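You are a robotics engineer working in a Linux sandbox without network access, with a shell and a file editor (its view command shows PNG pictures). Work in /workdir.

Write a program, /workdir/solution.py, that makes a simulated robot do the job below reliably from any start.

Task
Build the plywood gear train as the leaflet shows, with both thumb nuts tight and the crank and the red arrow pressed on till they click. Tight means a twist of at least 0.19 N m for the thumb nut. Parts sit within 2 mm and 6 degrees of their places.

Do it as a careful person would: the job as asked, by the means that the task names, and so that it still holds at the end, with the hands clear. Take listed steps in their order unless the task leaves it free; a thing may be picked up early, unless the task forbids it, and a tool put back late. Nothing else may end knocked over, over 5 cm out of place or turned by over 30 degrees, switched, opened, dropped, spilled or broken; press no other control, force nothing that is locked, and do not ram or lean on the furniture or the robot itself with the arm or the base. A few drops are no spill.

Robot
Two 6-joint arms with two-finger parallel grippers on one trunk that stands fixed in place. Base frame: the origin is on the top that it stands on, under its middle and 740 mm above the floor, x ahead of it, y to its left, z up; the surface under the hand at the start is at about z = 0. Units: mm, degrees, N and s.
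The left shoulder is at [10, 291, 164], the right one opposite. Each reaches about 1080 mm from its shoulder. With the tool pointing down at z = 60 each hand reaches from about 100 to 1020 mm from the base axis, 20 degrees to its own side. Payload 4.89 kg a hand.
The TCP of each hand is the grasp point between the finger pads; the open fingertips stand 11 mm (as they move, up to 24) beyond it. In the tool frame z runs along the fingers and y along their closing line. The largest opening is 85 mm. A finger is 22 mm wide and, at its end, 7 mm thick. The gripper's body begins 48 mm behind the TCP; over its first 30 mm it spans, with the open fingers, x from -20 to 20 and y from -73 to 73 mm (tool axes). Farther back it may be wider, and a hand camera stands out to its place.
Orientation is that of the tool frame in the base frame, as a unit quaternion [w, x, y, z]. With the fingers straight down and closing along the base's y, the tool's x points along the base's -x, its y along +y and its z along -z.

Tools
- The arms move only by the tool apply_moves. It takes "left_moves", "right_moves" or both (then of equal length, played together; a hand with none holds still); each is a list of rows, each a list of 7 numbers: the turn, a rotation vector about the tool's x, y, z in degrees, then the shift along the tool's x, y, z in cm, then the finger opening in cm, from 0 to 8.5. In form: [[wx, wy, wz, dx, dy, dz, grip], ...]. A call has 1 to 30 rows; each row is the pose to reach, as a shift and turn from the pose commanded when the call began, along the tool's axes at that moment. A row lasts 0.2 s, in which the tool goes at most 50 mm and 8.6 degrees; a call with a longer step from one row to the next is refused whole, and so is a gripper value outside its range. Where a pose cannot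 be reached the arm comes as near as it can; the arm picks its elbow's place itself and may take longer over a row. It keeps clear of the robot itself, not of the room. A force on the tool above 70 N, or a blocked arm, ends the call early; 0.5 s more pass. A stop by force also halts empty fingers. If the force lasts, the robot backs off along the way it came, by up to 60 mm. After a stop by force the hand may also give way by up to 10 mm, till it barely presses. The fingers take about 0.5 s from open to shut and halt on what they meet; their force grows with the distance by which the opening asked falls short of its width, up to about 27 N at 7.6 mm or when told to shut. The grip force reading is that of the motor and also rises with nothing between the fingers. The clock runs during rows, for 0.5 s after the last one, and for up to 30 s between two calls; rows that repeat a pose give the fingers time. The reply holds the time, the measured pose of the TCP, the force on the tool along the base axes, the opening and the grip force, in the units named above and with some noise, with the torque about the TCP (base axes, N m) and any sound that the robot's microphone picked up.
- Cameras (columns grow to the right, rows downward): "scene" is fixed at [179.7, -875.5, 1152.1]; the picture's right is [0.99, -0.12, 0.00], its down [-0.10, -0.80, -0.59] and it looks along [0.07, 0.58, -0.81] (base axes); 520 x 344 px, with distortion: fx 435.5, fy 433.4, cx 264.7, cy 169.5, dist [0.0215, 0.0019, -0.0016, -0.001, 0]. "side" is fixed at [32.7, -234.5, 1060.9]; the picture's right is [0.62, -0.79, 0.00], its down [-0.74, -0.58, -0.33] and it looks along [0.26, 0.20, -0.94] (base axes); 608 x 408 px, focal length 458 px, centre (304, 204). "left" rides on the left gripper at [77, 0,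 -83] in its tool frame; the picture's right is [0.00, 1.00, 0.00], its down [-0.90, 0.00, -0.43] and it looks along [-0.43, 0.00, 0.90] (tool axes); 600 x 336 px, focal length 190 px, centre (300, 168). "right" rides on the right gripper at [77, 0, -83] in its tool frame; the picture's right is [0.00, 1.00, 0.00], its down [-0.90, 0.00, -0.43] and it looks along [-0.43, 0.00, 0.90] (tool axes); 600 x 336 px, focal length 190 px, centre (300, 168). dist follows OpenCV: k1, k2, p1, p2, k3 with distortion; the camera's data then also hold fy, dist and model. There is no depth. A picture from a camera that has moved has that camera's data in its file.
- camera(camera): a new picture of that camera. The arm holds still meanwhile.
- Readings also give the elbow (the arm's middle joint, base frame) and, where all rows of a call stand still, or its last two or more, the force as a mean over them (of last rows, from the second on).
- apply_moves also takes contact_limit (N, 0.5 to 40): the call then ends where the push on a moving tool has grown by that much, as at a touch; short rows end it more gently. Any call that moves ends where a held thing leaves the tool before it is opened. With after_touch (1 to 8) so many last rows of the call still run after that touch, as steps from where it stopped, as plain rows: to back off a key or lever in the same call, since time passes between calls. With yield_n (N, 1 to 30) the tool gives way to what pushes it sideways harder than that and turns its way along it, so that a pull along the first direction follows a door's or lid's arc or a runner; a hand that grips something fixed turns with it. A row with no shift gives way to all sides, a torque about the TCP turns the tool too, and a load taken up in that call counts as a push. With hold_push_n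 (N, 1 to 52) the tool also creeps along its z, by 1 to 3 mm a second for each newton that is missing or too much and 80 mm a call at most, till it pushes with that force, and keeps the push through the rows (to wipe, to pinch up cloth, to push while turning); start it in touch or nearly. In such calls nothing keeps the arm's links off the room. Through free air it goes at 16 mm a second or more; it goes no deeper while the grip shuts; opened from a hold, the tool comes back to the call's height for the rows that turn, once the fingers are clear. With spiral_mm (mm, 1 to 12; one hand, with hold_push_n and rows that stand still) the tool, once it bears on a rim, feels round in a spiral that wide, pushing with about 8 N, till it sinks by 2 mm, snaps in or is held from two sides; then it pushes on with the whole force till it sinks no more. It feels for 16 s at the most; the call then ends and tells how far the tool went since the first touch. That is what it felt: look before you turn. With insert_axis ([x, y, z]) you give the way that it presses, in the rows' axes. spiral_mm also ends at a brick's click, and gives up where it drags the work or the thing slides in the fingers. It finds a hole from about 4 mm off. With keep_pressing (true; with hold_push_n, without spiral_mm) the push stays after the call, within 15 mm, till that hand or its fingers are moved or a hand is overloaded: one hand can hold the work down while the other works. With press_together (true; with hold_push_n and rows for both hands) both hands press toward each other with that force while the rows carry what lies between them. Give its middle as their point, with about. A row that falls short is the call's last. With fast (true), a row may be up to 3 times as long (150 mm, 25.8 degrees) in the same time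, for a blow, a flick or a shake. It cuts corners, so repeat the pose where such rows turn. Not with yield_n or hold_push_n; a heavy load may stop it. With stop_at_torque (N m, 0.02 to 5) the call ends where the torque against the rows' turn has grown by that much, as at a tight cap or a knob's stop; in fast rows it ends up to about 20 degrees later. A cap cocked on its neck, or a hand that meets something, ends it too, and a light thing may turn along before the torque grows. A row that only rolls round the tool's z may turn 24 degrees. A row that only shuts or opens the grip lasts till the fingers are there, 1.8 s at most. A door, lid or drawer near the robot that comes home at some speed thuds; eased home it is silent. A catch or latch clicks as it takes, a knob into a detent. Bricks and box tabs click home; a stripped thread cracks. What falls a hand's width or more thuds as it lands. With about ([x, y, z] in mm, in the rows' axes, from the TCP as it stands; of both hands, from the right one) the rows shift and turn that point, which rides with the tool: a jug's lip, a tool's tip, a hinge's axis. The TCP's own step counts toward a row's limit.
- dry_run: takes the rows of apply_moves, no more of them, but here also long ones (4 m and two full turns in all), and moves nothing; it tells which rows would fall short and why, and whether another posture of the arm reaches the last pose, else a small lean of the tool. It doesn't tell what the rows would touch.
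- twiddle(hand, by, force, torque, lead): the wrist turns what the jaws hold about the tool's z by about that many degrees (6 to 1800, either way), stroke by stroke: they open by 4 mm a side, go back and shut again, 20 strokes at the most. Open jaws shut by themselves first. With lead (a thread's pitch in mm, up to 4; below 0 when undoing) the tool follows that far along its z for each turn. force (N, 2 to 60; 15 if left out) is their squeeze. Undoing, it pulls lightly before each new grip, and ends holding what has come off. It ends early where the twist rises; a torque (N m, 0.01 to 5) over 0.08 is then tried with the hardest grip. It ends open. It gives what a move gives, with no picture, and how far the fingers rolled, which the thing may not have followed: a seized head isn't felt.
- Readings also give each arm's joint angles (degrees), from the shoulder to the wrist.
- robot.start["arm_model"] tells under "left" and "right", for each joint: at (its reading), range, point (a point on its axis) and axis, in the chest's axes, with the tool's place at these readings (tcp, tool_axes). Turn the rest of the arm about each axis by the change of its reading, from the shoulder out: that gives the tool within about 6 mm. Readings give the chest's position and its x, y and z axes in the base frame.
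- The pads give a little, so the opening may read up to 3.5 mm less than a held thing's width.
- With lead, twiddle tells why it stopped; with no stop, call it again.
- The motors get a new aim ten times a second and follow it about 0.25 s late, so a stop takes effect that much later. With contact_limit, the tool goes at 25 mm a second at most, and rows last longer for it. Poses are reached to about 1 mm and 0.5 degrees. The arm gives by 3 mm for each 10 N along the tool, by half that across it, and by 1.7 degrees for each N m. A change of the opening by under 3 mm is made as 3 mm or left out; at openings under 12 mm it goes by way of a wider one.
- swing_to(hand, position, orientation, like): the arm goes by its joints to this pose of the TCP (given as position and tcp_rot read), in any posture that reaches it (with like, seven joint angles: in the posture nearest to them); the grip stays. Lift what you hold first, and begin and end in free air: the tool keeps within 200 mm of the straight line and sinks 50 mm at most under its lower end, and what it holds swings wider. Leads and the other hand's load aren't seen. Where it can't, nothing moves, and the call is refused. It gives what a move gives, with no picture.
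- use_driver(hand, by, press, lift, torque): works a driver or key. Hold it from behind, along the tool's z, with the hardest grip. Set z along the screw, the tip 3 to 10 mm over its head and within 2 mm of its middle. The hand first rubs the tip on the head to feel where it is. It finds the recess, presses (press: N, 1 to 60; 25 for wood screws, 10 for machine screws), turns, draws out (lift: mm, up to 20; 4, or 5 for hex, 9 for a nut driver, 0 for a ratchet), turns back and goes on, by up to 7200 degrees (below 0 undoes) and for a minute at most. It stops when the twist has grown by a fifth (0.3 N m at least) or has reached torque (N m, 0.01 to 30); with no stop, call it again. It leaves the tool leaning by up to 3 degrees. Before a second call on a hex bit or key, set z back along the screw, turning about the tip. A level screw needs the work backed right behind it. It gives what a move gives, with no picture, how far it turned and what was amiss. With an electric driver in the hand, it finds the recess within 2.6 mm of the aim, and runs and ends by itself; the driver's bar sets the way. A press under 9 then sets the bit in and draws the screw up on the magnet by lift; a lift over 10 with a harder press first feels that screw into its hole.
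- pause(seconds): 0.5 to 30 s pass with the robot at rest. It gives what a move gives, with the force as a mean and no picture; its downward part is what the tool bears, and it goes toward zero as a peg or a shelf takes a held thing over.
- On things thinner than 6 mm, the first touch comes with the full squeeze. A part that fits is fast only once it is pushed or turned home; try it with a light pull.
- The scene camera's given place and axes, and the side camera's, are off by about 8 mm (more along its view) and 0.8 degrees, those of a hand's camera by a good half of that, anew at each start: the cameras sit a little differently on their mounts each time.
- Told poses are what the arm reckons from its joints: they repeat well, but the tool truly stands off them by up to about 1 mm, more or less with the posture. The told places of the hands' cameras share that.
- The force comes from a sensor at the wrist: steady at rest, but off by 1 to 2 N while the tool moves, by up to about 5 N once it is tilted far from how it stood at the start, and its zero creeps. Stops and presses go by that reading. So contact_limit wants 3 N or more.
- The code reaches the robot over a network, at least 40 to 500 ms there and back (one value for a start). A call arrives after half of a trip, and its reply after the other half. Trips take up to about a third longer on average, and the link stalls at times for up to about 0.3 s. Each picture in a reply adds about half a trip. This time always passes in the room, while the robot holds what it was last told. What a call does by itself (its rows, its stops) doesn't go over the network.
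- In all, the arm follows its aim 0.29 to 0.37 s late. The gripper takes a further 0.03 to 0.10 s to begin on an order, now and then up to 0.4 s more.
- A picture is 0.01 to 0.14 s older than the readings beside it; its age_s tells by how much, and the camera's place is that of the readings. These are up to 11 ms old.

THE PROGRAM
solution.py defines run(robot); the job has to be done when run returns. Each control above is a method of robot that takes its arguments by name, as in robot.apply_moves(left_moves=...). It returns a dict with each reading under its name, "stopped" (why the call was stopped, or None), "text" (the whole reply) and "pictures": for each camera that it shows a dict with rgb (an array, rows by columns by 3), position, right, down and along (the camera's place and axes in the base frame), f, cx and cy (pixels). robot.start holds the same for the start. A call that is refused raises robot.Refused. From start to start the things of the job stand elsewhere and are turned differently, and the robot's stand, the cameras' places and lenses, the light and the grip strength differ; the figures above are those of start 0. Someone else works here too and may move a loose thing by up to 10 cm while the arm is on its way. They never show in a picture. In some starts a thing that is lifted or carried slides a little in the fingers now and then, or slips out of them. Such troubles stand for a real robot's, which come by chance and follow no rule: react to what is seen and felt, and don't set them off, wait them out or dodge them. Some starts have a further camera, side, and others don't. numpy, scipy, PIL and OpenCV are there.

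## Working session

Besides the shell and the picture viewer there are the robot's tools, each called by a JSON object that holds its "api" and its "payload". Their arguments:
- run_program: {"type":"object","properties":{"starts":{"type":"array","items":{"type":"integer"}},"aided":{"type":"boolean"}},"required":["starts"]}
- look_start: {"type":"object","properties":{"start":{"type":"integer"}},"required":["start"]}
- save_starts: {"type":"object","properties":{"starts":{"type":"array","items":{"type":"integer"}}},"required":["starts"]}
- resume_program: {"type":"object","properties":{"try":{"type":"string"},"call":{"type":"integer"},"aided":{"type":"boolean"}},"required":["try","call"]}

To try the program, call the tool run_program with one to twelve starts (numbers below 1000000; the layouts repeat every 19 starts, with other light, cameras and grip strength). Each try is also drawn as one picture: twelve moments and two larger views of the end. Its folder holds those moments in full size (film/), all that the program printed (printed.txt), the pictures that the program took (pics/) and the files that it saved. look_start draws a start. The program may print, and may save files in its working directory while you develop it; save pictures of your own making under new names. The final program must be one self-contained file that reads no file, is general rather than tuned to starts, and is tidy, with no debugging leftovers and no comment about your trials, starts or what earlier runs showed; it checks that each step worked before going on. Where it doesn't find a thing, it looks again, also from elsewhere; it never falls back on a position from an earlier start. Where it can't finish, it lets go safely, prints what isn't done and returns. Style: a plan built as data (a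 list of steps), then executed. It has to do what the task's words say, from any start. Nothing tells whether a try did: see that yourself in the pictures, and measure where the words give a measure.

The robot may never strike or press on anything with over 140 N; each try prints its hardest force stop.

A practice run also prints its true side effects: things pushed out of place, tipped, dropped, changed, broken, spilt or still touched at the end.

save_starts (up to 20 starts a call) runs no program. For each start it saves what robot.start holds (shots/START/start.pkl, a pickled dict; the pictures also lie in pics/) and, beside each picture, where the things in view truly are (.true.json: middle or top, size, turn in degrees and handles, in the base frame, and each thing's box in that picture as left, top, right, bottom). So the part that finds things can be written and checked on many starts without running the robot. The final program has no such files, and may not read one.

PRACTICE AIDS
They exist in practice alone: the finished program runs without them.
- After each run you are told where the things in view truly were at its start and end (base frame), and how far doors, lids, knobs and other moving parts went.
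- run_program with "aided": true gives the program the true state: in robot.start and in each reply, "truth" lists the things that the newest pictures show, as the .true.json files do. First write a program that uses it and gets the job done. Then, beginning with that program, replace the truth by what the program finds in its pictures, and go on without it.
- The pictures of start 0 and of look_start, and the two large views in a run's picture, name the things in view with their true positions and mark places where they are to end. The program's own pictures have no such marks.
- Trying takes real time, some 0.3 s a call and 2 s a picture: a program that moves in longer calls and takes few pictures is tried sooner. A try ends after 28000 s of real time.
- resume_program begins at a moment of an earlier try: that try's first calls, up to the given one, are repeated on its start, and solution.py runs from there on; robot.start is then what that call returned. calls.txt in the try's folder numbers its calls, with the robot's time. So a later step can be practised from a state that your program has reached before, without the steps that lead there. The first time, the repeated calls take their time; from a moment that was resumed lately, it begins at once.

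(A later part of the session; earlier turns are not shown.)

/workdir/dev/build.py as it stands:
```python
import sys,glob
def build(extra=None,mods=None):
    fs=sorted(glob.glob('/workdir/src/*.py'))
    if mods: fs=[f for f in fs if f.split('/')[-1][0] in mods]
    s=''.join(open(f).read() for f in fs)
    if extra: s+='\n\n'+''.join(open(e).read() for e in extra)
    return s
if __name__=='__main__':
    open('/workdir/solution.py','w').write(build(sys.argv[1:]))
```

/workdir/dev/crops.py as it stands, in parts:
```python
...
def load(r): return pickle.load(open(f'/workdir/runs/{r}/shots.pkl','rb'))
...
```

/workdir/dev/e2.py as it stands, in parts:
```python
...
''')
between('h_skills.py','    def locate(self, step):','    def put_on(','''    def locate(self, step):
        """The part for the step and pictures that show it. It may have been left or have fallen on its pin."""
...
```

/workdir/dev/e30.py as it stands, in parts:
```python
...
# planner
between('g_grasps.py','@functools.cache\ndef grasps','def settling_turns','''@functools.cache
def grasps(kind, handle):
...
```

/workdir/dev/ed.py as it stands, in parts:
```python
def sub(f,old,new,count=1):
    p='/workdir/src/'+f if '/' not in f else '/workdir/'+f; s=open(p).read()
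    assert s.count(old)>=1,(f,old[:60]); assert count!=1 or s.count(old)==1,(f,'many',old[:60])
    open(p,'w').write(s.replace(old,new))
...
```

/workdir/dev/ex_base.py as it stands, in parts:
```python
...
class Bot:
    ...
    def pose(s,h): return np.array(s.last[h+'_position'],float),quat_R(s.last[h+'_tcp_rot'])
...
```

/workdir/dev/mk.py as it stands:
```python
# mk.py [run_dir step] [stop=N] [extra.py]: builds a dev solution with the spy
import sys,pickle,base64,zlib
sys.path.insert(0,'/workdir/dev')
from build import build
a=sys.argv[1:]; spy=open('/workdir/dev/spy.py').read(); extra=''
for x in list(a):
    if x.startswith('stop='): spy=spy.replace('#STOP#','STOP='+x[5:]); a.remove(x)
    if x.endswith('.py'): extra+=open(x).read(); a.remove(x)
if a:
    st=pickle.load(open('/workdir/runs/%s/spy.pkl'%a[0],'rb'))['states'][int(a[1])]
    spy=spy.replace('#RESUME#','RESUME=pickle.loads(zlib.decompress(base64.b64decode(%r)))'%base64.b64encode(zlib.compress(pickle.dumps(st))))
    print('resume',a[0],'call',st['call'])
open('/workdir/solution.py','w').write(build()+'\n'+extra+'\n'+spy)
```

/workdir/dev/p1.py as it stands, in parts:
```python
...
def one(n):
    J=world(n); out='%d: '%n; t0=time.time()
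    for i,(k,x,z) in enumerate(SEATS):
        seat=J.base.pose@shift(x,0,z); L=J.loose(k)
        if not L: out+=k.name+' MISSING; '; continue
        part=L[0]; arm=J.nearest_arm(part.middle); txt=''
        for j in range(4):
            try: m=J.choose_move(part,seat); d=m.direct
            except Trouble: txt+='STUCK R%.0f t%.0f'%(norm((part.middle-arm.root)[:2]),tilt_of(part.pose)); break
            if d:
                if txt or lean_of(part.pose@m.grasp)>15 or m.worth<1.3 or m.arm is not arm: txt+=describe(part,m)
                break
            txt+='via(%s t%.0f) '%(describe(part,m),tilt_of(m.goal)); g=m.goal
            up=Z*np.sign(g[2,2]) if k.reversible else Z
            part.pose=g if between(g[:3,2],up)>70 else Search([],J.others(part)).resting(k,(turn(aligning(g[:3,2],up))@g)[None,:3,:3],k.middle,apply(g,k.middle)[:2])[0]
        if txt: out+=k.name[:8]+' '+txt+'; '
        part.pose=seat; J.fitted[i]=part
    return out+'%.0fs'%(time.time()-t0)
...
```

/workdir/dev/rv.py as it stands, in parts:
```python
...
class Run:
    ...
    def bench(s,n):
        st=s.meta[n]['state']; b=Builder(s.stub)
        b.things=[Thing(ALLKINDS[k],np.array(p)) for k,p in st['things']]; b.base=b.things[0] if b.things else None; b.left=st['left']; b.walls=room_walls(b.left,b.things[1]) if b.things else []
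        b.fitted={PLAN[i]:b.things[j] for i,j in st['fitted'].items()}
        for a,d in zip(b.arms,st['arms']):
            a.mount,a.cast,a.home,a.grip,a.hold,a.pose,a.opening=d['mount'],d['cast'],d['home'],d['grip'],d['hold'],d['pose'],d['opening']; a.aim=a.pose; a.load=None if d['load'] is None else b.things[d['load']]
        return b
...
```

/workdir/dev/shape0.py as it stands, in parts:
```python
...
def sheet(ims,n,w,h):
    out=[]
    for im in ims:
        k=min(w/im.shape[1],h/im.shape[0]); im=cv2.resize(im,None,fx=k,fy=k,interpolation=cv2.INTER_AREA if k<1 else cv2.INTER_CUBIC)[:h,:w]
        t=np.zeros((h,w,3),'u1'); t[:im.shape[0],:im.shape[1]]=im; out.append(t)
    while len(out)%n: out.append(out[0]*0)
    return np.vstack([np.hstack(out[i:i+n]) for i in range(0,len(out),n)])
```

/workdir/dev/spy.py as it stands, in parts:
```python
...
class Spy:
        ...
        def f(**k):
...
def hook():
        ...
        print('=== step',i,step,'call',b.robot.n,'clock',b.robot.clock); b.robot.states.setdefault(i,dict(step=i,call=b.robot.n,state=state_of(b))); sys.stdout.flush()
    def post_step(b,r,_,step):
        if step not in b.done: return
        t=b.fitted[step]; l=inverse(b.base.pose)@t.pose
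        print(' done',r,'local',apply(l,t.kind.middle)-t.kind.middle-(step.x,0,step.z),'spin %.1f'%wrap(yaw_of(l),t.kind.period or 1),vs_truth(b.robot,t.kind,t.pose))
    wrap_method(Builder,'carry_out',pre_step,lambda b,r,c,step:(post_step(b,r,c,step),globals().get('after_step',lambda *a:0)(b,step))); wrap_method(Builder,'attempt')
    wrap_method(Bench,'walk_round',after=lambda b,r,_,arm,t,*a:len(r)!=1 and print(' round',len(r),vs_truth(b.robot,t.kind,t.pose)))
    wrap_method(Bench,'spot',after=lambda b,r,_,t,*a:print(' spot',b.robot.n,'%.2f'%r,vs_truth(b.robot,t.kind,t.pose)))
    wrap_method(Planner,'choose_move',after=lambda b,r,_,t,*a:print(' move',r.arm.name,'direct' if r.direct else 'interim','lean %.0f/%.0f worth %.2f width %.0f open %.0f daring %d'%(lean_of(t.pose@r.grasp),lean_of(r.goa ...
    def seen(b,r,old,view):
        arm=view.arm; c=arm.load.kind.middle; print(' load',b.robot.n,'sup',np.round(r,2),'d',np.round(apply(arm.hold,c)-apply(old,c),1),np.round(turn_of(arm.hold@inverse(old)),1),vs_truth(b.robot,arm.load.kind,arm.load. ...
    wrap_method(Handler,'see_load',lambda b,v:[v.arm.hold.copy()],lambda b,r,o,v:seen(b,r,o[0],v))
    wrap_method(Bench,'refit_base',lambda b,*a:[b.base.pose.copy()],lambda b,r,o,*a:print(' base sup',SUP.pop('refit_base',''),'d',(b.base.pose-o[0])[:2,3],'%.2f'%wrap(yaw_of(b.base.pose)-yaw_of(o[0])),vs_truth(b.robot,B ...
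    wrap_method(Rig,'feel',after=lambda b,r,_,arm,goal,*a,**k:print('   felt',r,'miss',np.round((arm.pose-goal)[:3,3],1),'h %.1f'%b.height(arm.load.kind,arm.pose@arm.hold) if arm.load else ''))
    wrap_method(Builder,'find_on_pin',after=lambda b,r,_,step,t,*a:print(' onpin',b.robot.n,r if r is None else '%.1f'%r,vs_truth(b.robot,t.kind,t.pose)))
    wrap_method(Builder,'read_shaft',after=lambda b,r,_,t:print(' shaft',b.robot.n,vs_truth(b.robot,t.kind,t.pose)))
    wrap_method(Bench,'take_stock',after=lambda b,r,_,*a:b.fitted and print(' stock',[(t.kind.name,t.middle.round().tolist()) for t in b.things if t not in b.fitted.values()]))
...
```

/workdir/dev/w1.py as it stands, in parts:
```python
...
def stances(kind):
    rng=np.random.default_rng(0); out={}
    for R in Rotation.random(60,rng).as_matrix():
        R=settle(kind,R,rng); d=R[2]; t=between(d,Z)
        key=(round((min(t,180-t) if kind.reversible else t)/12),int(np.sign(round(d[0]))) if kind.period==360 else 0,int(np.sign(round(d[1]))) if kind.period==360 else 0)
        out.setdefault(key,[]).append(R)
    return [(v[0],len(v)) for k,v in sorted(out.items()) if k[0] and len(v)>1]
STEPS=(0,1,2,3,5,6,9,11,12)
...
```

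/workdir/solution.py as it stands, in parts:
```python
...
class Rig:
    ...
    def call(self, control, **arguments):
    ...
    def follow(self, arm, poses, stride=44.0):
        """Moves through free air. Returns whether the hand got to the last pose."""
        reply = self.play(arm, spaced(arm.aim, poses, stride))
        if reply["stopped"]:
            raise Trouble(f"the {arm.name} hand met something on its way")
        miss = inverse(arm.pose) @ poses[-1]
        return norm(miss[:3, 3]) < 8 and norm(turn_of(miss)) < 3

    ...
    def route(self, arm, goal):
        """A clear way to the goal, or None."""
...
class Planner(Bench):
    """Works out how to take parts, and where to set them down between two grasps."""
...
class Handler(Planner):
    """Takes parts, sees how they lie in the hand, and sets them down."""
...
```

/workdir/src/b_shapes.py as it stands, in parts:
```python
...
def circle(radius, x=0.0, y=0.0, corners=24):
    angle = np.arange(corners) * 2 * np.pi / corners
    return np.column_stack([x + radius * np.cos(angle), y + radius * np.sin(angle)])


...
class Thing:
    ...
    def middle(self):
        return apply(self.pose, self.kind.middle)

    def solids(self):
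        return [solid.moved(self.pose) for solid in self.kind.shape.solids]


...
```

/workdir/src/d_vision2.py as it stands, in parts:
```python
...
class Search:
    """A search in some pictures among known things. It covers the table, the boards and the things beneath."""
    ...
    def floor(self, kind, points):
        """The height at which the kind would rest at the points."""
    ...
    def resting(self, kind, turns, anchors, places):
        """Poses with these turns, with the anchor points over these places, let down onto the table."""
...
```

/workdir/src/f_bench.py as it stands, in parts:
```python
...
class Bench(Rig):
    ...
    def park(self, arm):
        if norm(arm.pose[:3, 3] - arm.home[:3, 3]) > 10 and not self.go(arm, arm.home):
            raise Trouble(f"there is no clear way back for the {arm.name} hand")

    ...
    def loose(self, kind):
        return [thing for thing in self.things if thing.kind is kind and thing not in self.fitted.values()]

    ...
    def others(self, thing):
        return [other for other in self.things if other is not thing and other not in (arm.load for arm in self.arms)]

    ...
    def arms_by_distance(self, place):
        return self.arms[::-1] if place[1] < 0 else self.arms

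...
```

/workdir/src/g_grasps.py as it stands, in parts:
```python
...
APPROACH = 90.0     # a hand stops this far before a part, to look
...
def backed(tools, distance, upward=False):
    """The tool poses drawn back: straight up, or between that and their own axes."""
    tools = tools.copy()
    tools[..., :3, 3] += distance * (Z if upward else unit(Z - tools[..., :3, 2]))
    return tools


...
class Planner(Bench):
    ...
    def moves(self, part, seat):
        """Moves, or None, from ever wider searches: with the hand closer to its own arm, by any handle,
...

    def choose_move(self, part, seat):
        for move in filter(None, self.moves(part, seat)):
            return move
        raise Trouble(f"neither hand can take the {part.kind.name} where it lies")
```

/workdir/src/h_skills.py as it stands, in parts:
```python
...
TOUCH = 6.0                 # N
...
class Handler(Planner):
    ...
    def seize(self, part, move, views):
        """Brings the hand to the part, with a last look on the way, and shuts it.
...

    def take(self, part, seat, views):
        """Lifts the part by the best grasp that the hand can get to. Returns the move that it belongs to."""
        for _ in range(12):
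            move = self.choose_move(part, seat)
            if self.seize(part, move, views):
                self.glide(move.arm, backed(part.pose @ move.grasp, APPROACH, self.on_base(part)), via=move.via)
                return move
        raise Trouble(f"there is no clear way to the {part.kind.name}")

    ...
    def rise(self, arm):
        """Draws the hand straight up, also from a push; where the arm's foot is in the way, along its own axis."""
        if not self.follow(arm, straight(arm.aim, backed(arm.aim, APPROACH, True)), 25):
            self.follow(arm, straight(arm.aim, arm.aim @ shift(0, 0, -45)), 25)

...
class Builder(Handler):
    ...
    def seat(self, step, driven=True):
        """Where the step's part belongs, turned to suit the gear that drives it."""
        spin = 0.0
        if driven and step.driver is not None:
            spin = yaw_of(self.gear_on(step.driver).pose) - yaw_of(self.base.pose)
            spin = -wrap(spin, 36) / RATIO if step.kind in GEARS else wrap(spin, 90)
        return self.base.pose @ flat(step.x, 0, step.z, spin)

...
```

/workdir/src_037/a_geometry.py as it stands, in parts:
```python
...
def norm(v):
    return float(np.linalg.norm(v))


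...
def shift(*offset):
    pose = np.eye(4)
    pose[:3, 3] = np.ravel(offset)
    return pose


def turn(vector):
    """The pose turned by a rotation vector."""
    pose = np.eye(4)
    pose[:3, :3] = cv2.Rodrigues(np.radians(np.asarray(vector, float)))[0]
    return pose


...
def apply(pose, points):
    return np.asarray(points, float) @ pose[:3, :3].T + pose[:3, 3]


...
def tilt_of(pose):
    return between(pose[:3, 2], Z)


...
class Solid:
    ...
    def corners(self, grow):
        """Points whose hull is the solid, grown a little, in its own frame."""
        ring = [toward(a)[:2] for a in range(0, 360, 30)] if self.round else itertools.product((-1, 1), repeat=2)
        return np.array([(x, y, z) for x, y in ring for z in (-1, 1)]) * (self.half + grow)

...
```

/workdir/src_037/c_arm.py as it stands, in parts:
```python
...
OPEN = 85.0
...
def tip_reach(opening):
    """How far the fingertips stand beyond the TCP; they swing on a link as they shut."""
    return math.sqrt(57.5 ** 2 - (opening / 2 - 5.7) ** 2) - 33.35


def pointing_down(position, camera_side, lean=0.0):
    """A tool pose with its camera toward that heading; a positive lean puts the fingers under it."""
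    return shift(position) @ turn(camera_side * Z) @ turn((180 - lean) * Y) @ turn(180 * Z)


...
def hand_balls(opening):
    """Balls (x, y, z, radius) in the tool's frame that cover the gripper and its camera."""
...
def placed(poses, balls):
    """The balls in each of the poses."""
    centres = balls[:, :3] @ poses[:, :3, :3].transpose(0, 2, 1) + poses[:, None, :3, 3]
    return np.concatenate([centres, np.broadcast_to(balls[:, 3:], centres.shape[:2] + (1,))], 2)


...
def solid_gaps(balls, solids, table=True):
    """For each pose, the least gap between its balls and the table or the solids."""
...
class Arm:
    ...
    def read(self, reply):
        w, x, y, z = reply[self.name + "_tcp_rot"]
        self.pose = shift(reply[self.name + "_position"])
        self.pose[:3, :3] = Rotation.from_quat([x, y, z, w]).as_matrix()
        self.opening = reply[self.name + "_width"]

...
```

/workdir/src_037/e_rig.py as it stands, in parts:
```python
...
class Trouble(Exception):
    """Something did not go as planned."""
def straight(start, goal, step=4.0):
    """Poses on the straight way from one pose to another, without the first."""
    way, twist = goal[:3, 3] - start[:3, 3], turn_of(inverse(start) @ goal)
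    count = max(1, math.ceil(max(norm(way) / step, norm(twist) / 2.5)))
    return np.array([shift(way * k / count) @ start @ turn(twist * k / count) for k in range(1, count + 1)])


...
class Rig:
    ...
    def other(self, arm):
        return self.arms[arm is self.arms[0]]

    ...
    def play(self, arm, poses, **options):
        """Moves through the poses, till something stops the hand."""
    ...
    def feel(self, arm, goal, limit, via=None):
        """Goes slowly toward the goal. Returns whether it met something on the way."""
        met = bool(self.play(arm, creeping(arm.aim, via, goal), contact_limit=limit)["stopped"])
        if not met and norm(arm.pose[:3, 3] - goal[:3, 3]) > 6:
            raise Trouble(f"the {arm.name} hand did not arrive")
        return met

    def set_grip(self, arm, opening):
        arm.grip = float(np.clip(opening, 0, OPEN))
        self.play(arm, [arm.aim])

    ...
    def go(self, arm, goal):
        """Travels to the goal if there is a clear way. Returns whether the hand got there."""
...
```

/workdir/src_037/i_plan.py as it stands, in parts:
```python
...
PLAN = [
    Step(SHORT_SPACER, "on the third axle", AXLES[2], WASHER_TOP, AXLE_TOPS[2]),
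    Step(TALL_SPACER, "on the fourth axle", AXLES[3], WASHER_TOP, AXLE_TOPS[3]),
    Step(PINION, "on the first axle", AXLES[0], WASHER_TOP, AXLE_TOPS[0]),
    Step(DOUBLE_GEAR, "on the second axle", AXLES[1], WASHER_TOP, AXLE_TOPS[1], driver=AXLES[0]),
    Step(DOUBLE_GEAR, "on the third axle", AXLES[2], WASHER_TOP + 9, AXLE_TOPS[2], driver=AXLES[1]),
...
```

```bash
cd /workdir; grep -c '^ok' /tmp/w1_all.txt; grep '^FAIL' /tmp/w1_all.txt | cut -c1-200; grep -h "^TROUBLE" runs/03[1-8]_*/log.txt | sed 's/TROUBLE #[0-9]* //' | sort | uniq -c | sort -rn
```

```text
77
FAIL 101 short spacer t90 at [262. 102.  10.]: STUCK 3s
FAIL 99 pillar sleeve t90 at [382.   8.   9.]: STUCK 10s
FAIL 96 thumb nut t180 at [278.  64.  26.]: STUCK 6s
FAIL 99 thumb nut t180 at [305. 237.  26.]: (w25 l0/0 t180 h0>180) (w25 l60/30 t90 h3>90) (w25 l20/56 t15 h3>0) 271s
FAIL 101 arrow t90 at [ 303. -151.   29.]: STUCK 3s
FAIL 96 arrow t180 at [ 312. -277.   22.]: STUCK 6s
FAIL 99 arrow t180 at [282.  -4.   6.]: STUCK 5s
     10 the arrow and the crank do not point the same way
      8 the arrow can't be taken the right way
      7 the thumb nut slipped out of the fingers
      7 the right hand met something on its way
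      6 the bridge plate does not go down
      4 the fingers did not close on the double gear as they should
      3 the thumb nut seems to have moved
      3 the pillar sleeve slipped out of the fingers
      3 the output gear seems to have moved
      3 the fingers did not close on the thumb nut as they should
      3 the fingers did not close on the short spacer as they should
      3 the drive pinion slipped out of the fingers
      2 there is no clear way for the left hand
      2 there is no clear way back for the left hand
      2 the thumb nut is no longer where it was
      2 the tall spacer slipped out of the fingers
      2 the output gear slipped out of the fingers
      2 the fingers did not close on the tall spacer as they should
      2 no thumb nut is to be seen
      1 there is no clear way for the right hand
      1 the short spacer slipped out of the fingers
      1 the right hand did not arrive
      1 the fingers did not close on the pillar sleeve as they should
      1 the fingers did not close on the drive pinion as they should
      1 the double gear slipped out of the fingers
      1 the crank slipped out of the fingers
      1 the base is not to be seen in its place
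      1 the arrow slipped out of the fingers
```

```bash
cd /workdir; export OMP_NUM_THREADS=1 OPENBLAS_NUM_THREADS=1; cat > dev/w2.py <<'EOF'
# collects fallen poses that no hand can take
exec(open('/workdir/dev/w1.py').read().split("def one(job)")[0])
RUNS2=sorted(os.path.basename(d) for d in glob.glob('/workdir/runs/03[78]_start*'))
def scene(run,i):
    r=Run(run); n0=r.d['states'][i]['call']; b=r.bench(min(n for n in r.meta if n>n0)); step=PLAN[i]; seat=b.seat(step)
    for a in b.arms: a.pose=a.aim=a.home
    return b,min(b.loose(step.kind),key=lambda t:norm(t.middle-seat[:3,3])),seat
ST={i:[(np.eye(3),15)]+stances(PLAN[i].kind) for i in STEPS}
def one(seed):
    rng=np.random.default_rng(seed); run=RUNS2[rng.integers(len(RUNS2))]; i=rng.choice([0,1,2,3,5,6,6,9,9,11,12]); kind=PLAN[i].kind
    w=np.array([c for _,c in ST[i]],float); R=ST[i][rng.choice(len(w),p=w/w.sum())][0]
    try: b,part,seat=scene(run,i)
    except ValueError: return None
    start=part.middle[:2]; S=Search([],b.others(part))
    for _ in range(200):
        p=start+(seat[:2,3]-start)*rng.random()+rng.normal(0,30,2); pose=S.resting(kind,(turn(rng.uniform(0,360)*Z)[:3,:3]@R)[None],kind.middle,p)[0]
        fl=S.floor(kind,apply(pose,kind.hull))
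        if np.ptp(fl)==0 and solid_gaps(placed(pose[None],kind.balls),b.solids(part),False)[0]>-0.1: break
    else: return None
    part.pose=pose; t0=time.time()
    try: m=b.choose_move(part,seat); ok=True
    except Trouble: ok=False
    return dict(run=run,i=int(i),pose=pose,ok=ok,t=time.time()-t0)
if __name__=='__main__':
    out=[]
    with mp.Pool(2) as P:
        for r in P.imap_unordered(one,range(int(sys.argv[1]))):
            if r:
                out.append(r); pickle.dump(out,open('/tmp/w2.pkl','wb'))
                if not r['ok']: print(len(out),r['run'],PLAN[r['i']].kind.name,r['pose'][:3,3],'%.0f'%tilt_of(r['pose']),'%.0fs'%r['t'],flush=True)
    print(len(out))
EOF
timeout 570 python dev/w2.py 300
```

```text
6 038_start262 thumb nut [306. 224.  32.] 180 4s
8 037_start256 pillar sleeve [349. -79.   9.] 90 5s
76 038_start259 thumb nut [376. -29.  32.] 180 4s
118 037_start243 thumb nut [324.  64.  20.] 0 8s
124 038_start267 thumb nut [276.  69.  32.] 180 4s
149 037_start251 short spacer [344. 418.  16.] 0 3s
158 037_start256 crank [ 281. -106.   11.] 90 2s
176 037_start247 arrow [222. -90.   0.] 0 5s
231 038_start258 arrow [ 166. -217.   12.] 180 2s
300
```

```bash
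cd /workdir; export OMP_NUM_THREADS=1 OPENBLAS_NUM_THREADS=1; cat > /tmp/w3.py <<'EOF'
exec(open('/workdir/dev/w2.py').read().split("def one(seed)")[0].replace("ST={","ST=0 and {"))
def draw(b,part,extra=()):
    im=np.full((400,400,3),255,'u1'); c=part.middle[:2]; f=lambda P:((P[:,:2]-c)[:,::-1]*-2+200).round().astype('i4')
    for s in sorted(b.solids(part),key=lambda s:s.top):
        if s.top>400 and not s.round: continue
        h=cv2.convexHull(f(apply(s.pose,np.array([(*p,z) for p in circle(s.half[0]) for z in(-s.half[2],s.half[2])]) if s.round else s.corners(0))))
        g=int(max(40,230-s.top*2.4)); cv2.fillConvexPoly(im,h,(g,g,g)); cv2.polylines(im,[h],True,(0,0,0))
    for p in f(apply(part.pose,part.kind.hull)): cv2.circle(im,tuple(p.tolist()),2,(0,0,255),-1)
    for P,col in extra:
        for p in f(P): cv2.circle(im,tuple(p.tolist()),1,col,-1)
    cv2.putText(im,'%s z%.0f t%.0f'%(part.kind.name,part.middle[2],tilt_of(part.pose)),(5,20),0,.6,(255,0,0),2); return im
if __name__=='__main__':
    ims=[]
    for r in pickle.load(open('/tmp/w2.pkl','rb')):
        if not r['ok']:
            b,part,seat=scene(r['run'],r['i']); part.pose=r['pose']; ims.append(draw(b,part))
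    cv2.imwrite('/workdir/v/n1.png',sheet(ims,5,400,400))
EOF
python /tmp/w3.py
```

```text
(no output)
```

View /workdir/v/n1.png

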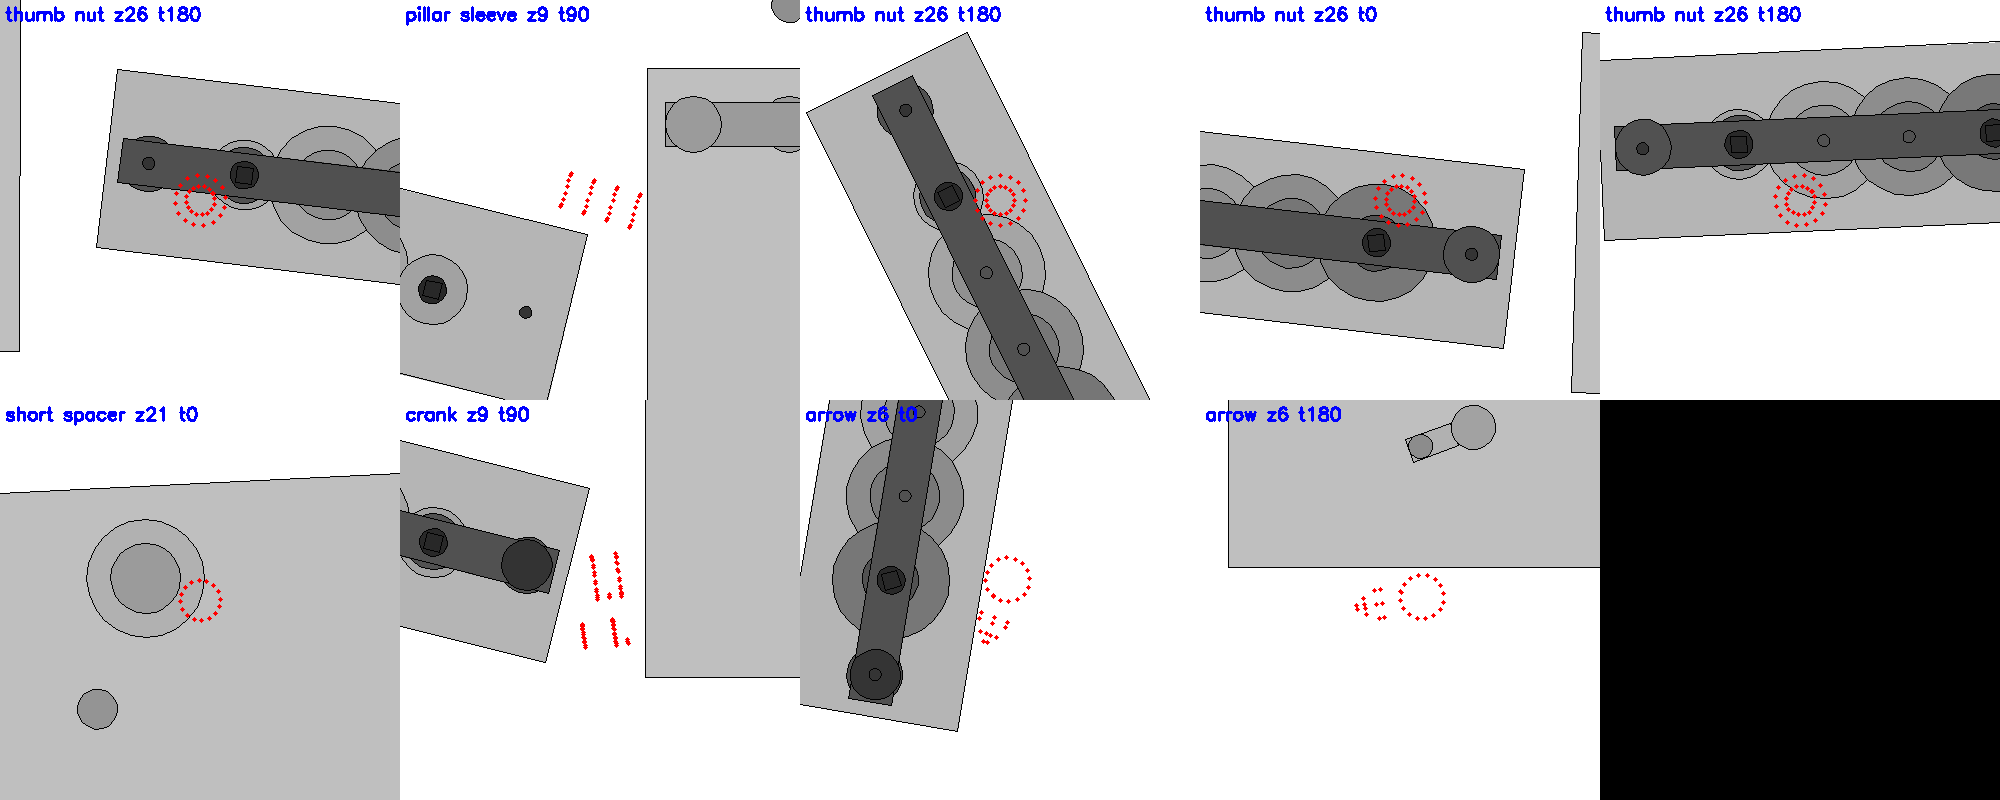

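```bash
cd /workdir; export OMP_NUM_THREADS=1 OPENBLAS_NUM_THREADS=1; cat > /tmp/e3.py <<'EOF'
exec(open('/workdir/dev/ed.py').read())
sub('g_grasps.py','''    def choose_move(self, part, seat):
        for move in filter(None, self.moves(part, seat)):
            return move
        raise Trouble(f"neither hand can take the {part.kind.name} where it lies")
''','''    def choose_move(self, part, seat):
        return next(filter(None, self.moves(part, seat)), None)

    def drags(self, part):
        """Ways for shut fingertips on the part's top to draw it into the open, the best first:
        the arm, its tool's pose, and the shift."""
        hull, solids = apply(part.pose, part.kind.hull), self.solids(part)
        top = hull[hull[:, 2] > hull[:, 2].max() - 1].mean(0) + tip_reach(0) * Z
        beside = [solid for solid in solids if solid.top > hull[:, 2].min() + 1]
        ways = []
        for way, length in itertools.product(map(toward, range(0, 360, 15)), (25, 45, 70)):
            path = placed(straight(part.pose, shift(length * way) @ part.pose), part.kind.balls)
            gaps = solid_gaps(path, beside, table=False)
            if gaps.min() > -1:
                ways.append((min(gaps[-1], 20) + min(gaps.mean(), 20) / 4 - length / 8, way, length))
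        ways.sort(key=lambda option: -option[0])
        for (_, way, length), ahead, arm in itertools.product(ways, (0, 7, 13), self.arms_by_distance(top)):
            tools = np.array([pointing_down(top + ahead * way, side) for side in range(0, 360, 15)])
            room = np.min([self.room(arm, shift(share * length * way) @ tools, 0, 0, solids, upward=True)
                           for share in (0, 0.5, 1)], 0)
            if room.any():
                yield arm, tools[room.argmax()], shift(length * way)
''')
sub('h_skills.py','''            move = self.choose_move(part, seat)
            if self.seize(''','''            move = self.choose_move(part, seat)
            if move is None:
                self.drag(part)
                raise Trouble(f"neither hand could take the {part.kind.name} where it lay")
            if self.seize(''')
sub('h_skills.py','''    def take(self, part, seat, views):
''','''    def drag(self, part):
        """Draws a part that no grasp fits into the open."""
        for arm, tool, way in itertools.islice(self.drags(part), 6):
            self.park(self.other(arm))
            self.set_grip(arm, 0)
            if self.go(arm, backed(tool, APPROACH, True)):
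                if self.feel(arm, backed(tool, -3, True), 4) and arm.pose[2, 3] < tool[2, 3] + 3:
                    self.play(arm, [arm.aim] * 3 + list(straight(arm.aim, way @ arm.aim, 3)), hold_push_n=TOUCH)
                    part.pose = way @ part.pose
                self.rise(arm)
                return self.set_grip(arm, OPEN / 2)

    def take(self, part, seat, views):
''')
EOF
python /tmp/e3.py; sed -i "s/after=lambda b,r,_,t,\*a:print(' move',r.arm.name/after=lambda b,r,_,t,*a:r and print(' move',r.arm.name/" dev/spy.py
sed -i 's/try: m=J.choose_move(part,seat); d=m.direct/try: m=J.choose_move(part,seat); d=m.direct/; s/except Trouble: txt+=.STUCK R/except AttributeError: txt+='"'"'STUCK R/' dev/p1.py
cat > /tmp/w4.py <<'EOF'
exec(open('/tmp/w3.py').read().split("if __name__")[0])
ims=[]
for r in pickle.load(open('/tmp/w2.pkl','rb')):
    if not r['ok']:
        b,part,seat=scene(r['run'],r['i']); part.pose=r['pose']; b.daring=9; t=time.time(); d=next(b.drags(part),None); ex=[]; txt='%.1fs'%(time.time()-t)
        if d:
            arm,tool,way=d; ex=[(apply(tool,hand_balls(0)[:56,:3]),(0,160,0)),(apply(way@part.pose,part.kind.hull),(255,0,255))]
        ims.append(draw(b,part,ex))
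        if d: part.pose=way@part.pose; m=b.choose_move(part,seat); txt+=' %s -> %s'%(way[:2,3],m and m.direct)
        print(part.kind.name,txt,flush=True)
cv2.imwrite('/workdir/v/n1.png',sheet(ims,5,400,400))
EOF
python /tmp/w4.py
```

```text
thumb nut 0.2s [-39.  22.] -> False
pillar sleeve 0.1s [18. 18.] -> False
thumb nut 0.2s [ 32. -32.] -> False
thumb nut 5.7s
thumb nut 0.1s [-43.  12.] -> False
short spacer 0.1s [-23. -39.] -> True
crank 0.1s [-70.   0.] -> False
arrow 0.2s [ -6. -24.] -> True
arrow 2.1s
```

View /workdir/v/n1.png

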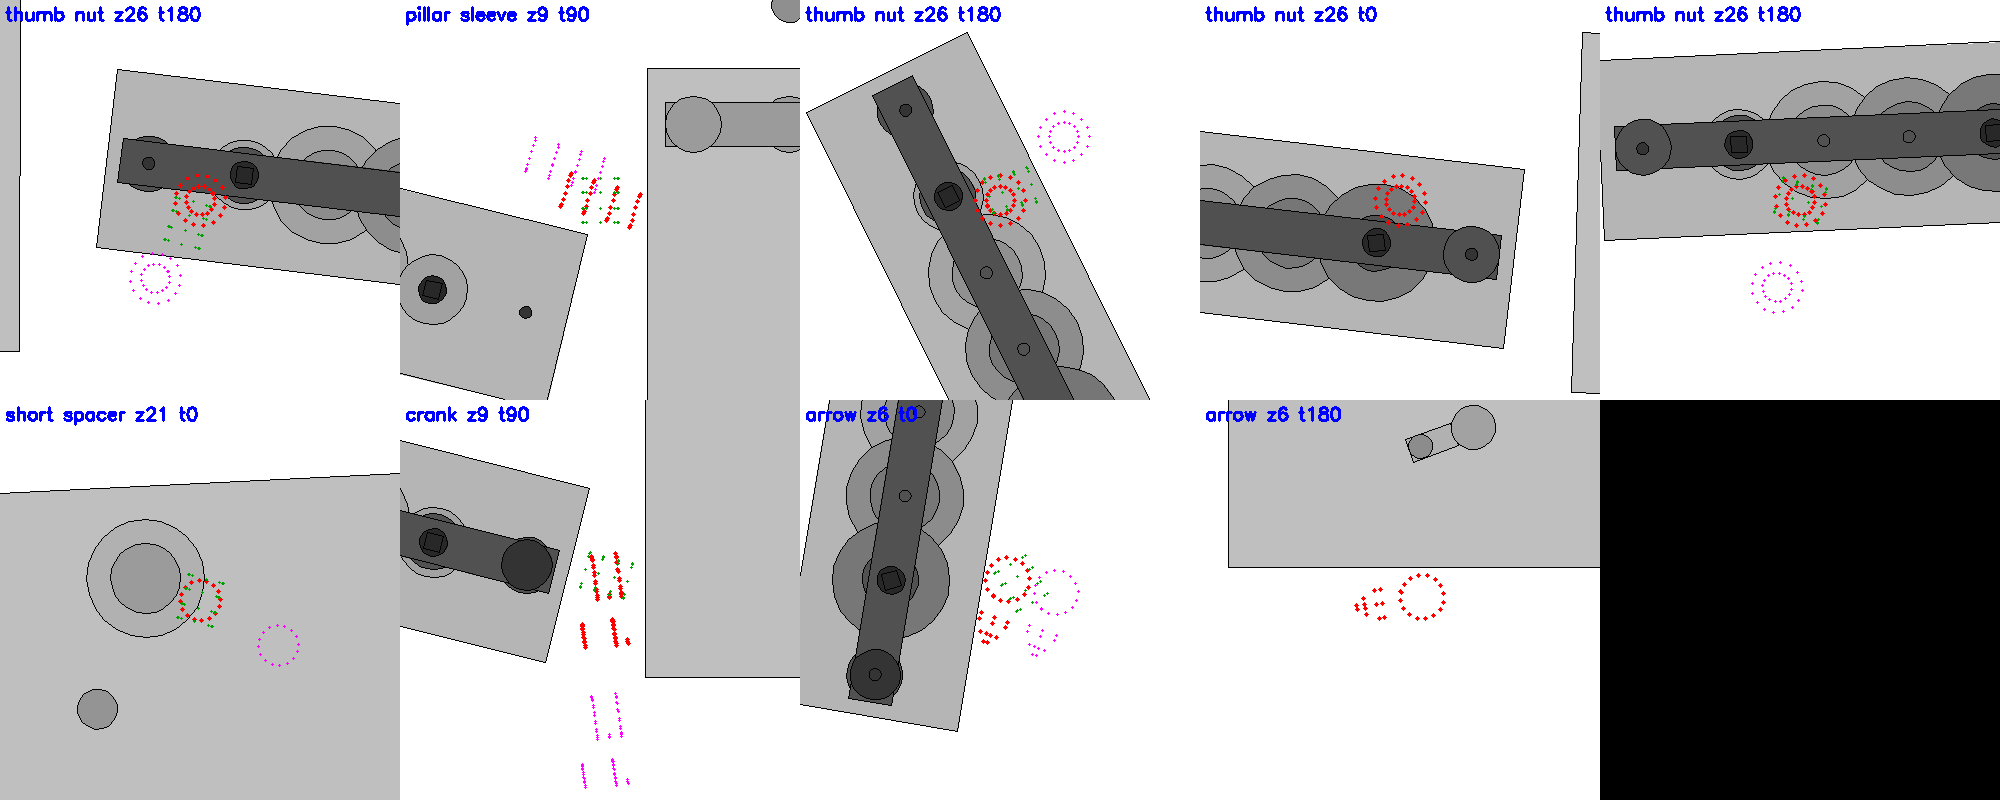

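```bash
cd /workdir; export OMP_NUM_THREADS=1 OPENBLAS_NUM_THREADS=1; cat > dev/x_rand.py <<'EOF'
# development only: practice drops on the way and forced drags
BASES={12:[321,-31],18:[287,-57]}
INJ={}
def injected(b):
    if not INJ:
        c=[t for t in b.robot.start['truth'] if 'base' in t['name']][0]['centre'][:2]
        rng=np.random.default_rng(int(np.asarray(b.robot.start['pictures']['left']['rgb']).sum())); INJ['rng']=rng
        plain=NOINJ and any(norm(np.subtract(p,c))<3 for p in BASES.values())
        INJ['drop']=[] if plain else list(rng.choice(13,NDROP,replace=False)); INJ['drag']=[] if plain else list(rng.choice([0,1,3,4,6,7,9,10,11,12],NDRAG,replace=False))
        print('INJECT',INJ['drop'],INJ['drag'])
    return INJ
NOINJ,NDROP,NDRAG=True,2,1
def now(b): return next(i for i,s in enumerate(PLAN) if s not in b.done)
_carry=Handler.carry
def carry(self,arm,tool,above):
    I=injected(self); i=now(self)
    if i in I['drop']:
        way=self.route(arm,backed(tool,above,True))
        if way is not None:
            I['drop'].remove(i); k=max(1,int(len(way)*I['rng'].random())); self.follow(arm,way[:k])
            print('DROP',PLAN[i],'at',self.robot.n,arm.pose[:3,3])
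            part,arm.load=arm.load,None
            self.set_grip(arm,arm.span+12); self.set_grip(arm,0); arm.load=part
            self.call('pause',seconds=.5)
    _carry(self,arm,tool,above)
Handler.carry=carry
_choose=Planner.choose_move
def choose_move(self,part,seat):
    I=injected(self); i=now(self)
    if i in I['drag']: I['drag'].remove(i); print('FORCED DRAG',part.kind.name,part.middle); return None
    return _choose(self,part,seat)
Planner.choose_move=choose_move
_drag=Handler.drag
def drag(self,part):
    _drag(self,part); print(' dragged to',part.middle)
Handler.drag=drag
EOF
python dev/mk.py dev/x_rand.py; tail -3 solution.py | cut -c1-100; python -c "
import ast;ast.parse(open('/workdir/solution.py').read())"; grep -n "INJ={}\|^_run=run" solution.py
```

```text
        pickle.dump(dict(views=spy.views,states=spy.states),open('spy.pkl','wb'))
        lines=[l.strip() for l in open('log.txt')]
        print([l[4:12] for l in lines if l.startswith('=== step')][-1:],[l[8:70] for l in lines if l
2466:INJ={}
2601:_run=run
```

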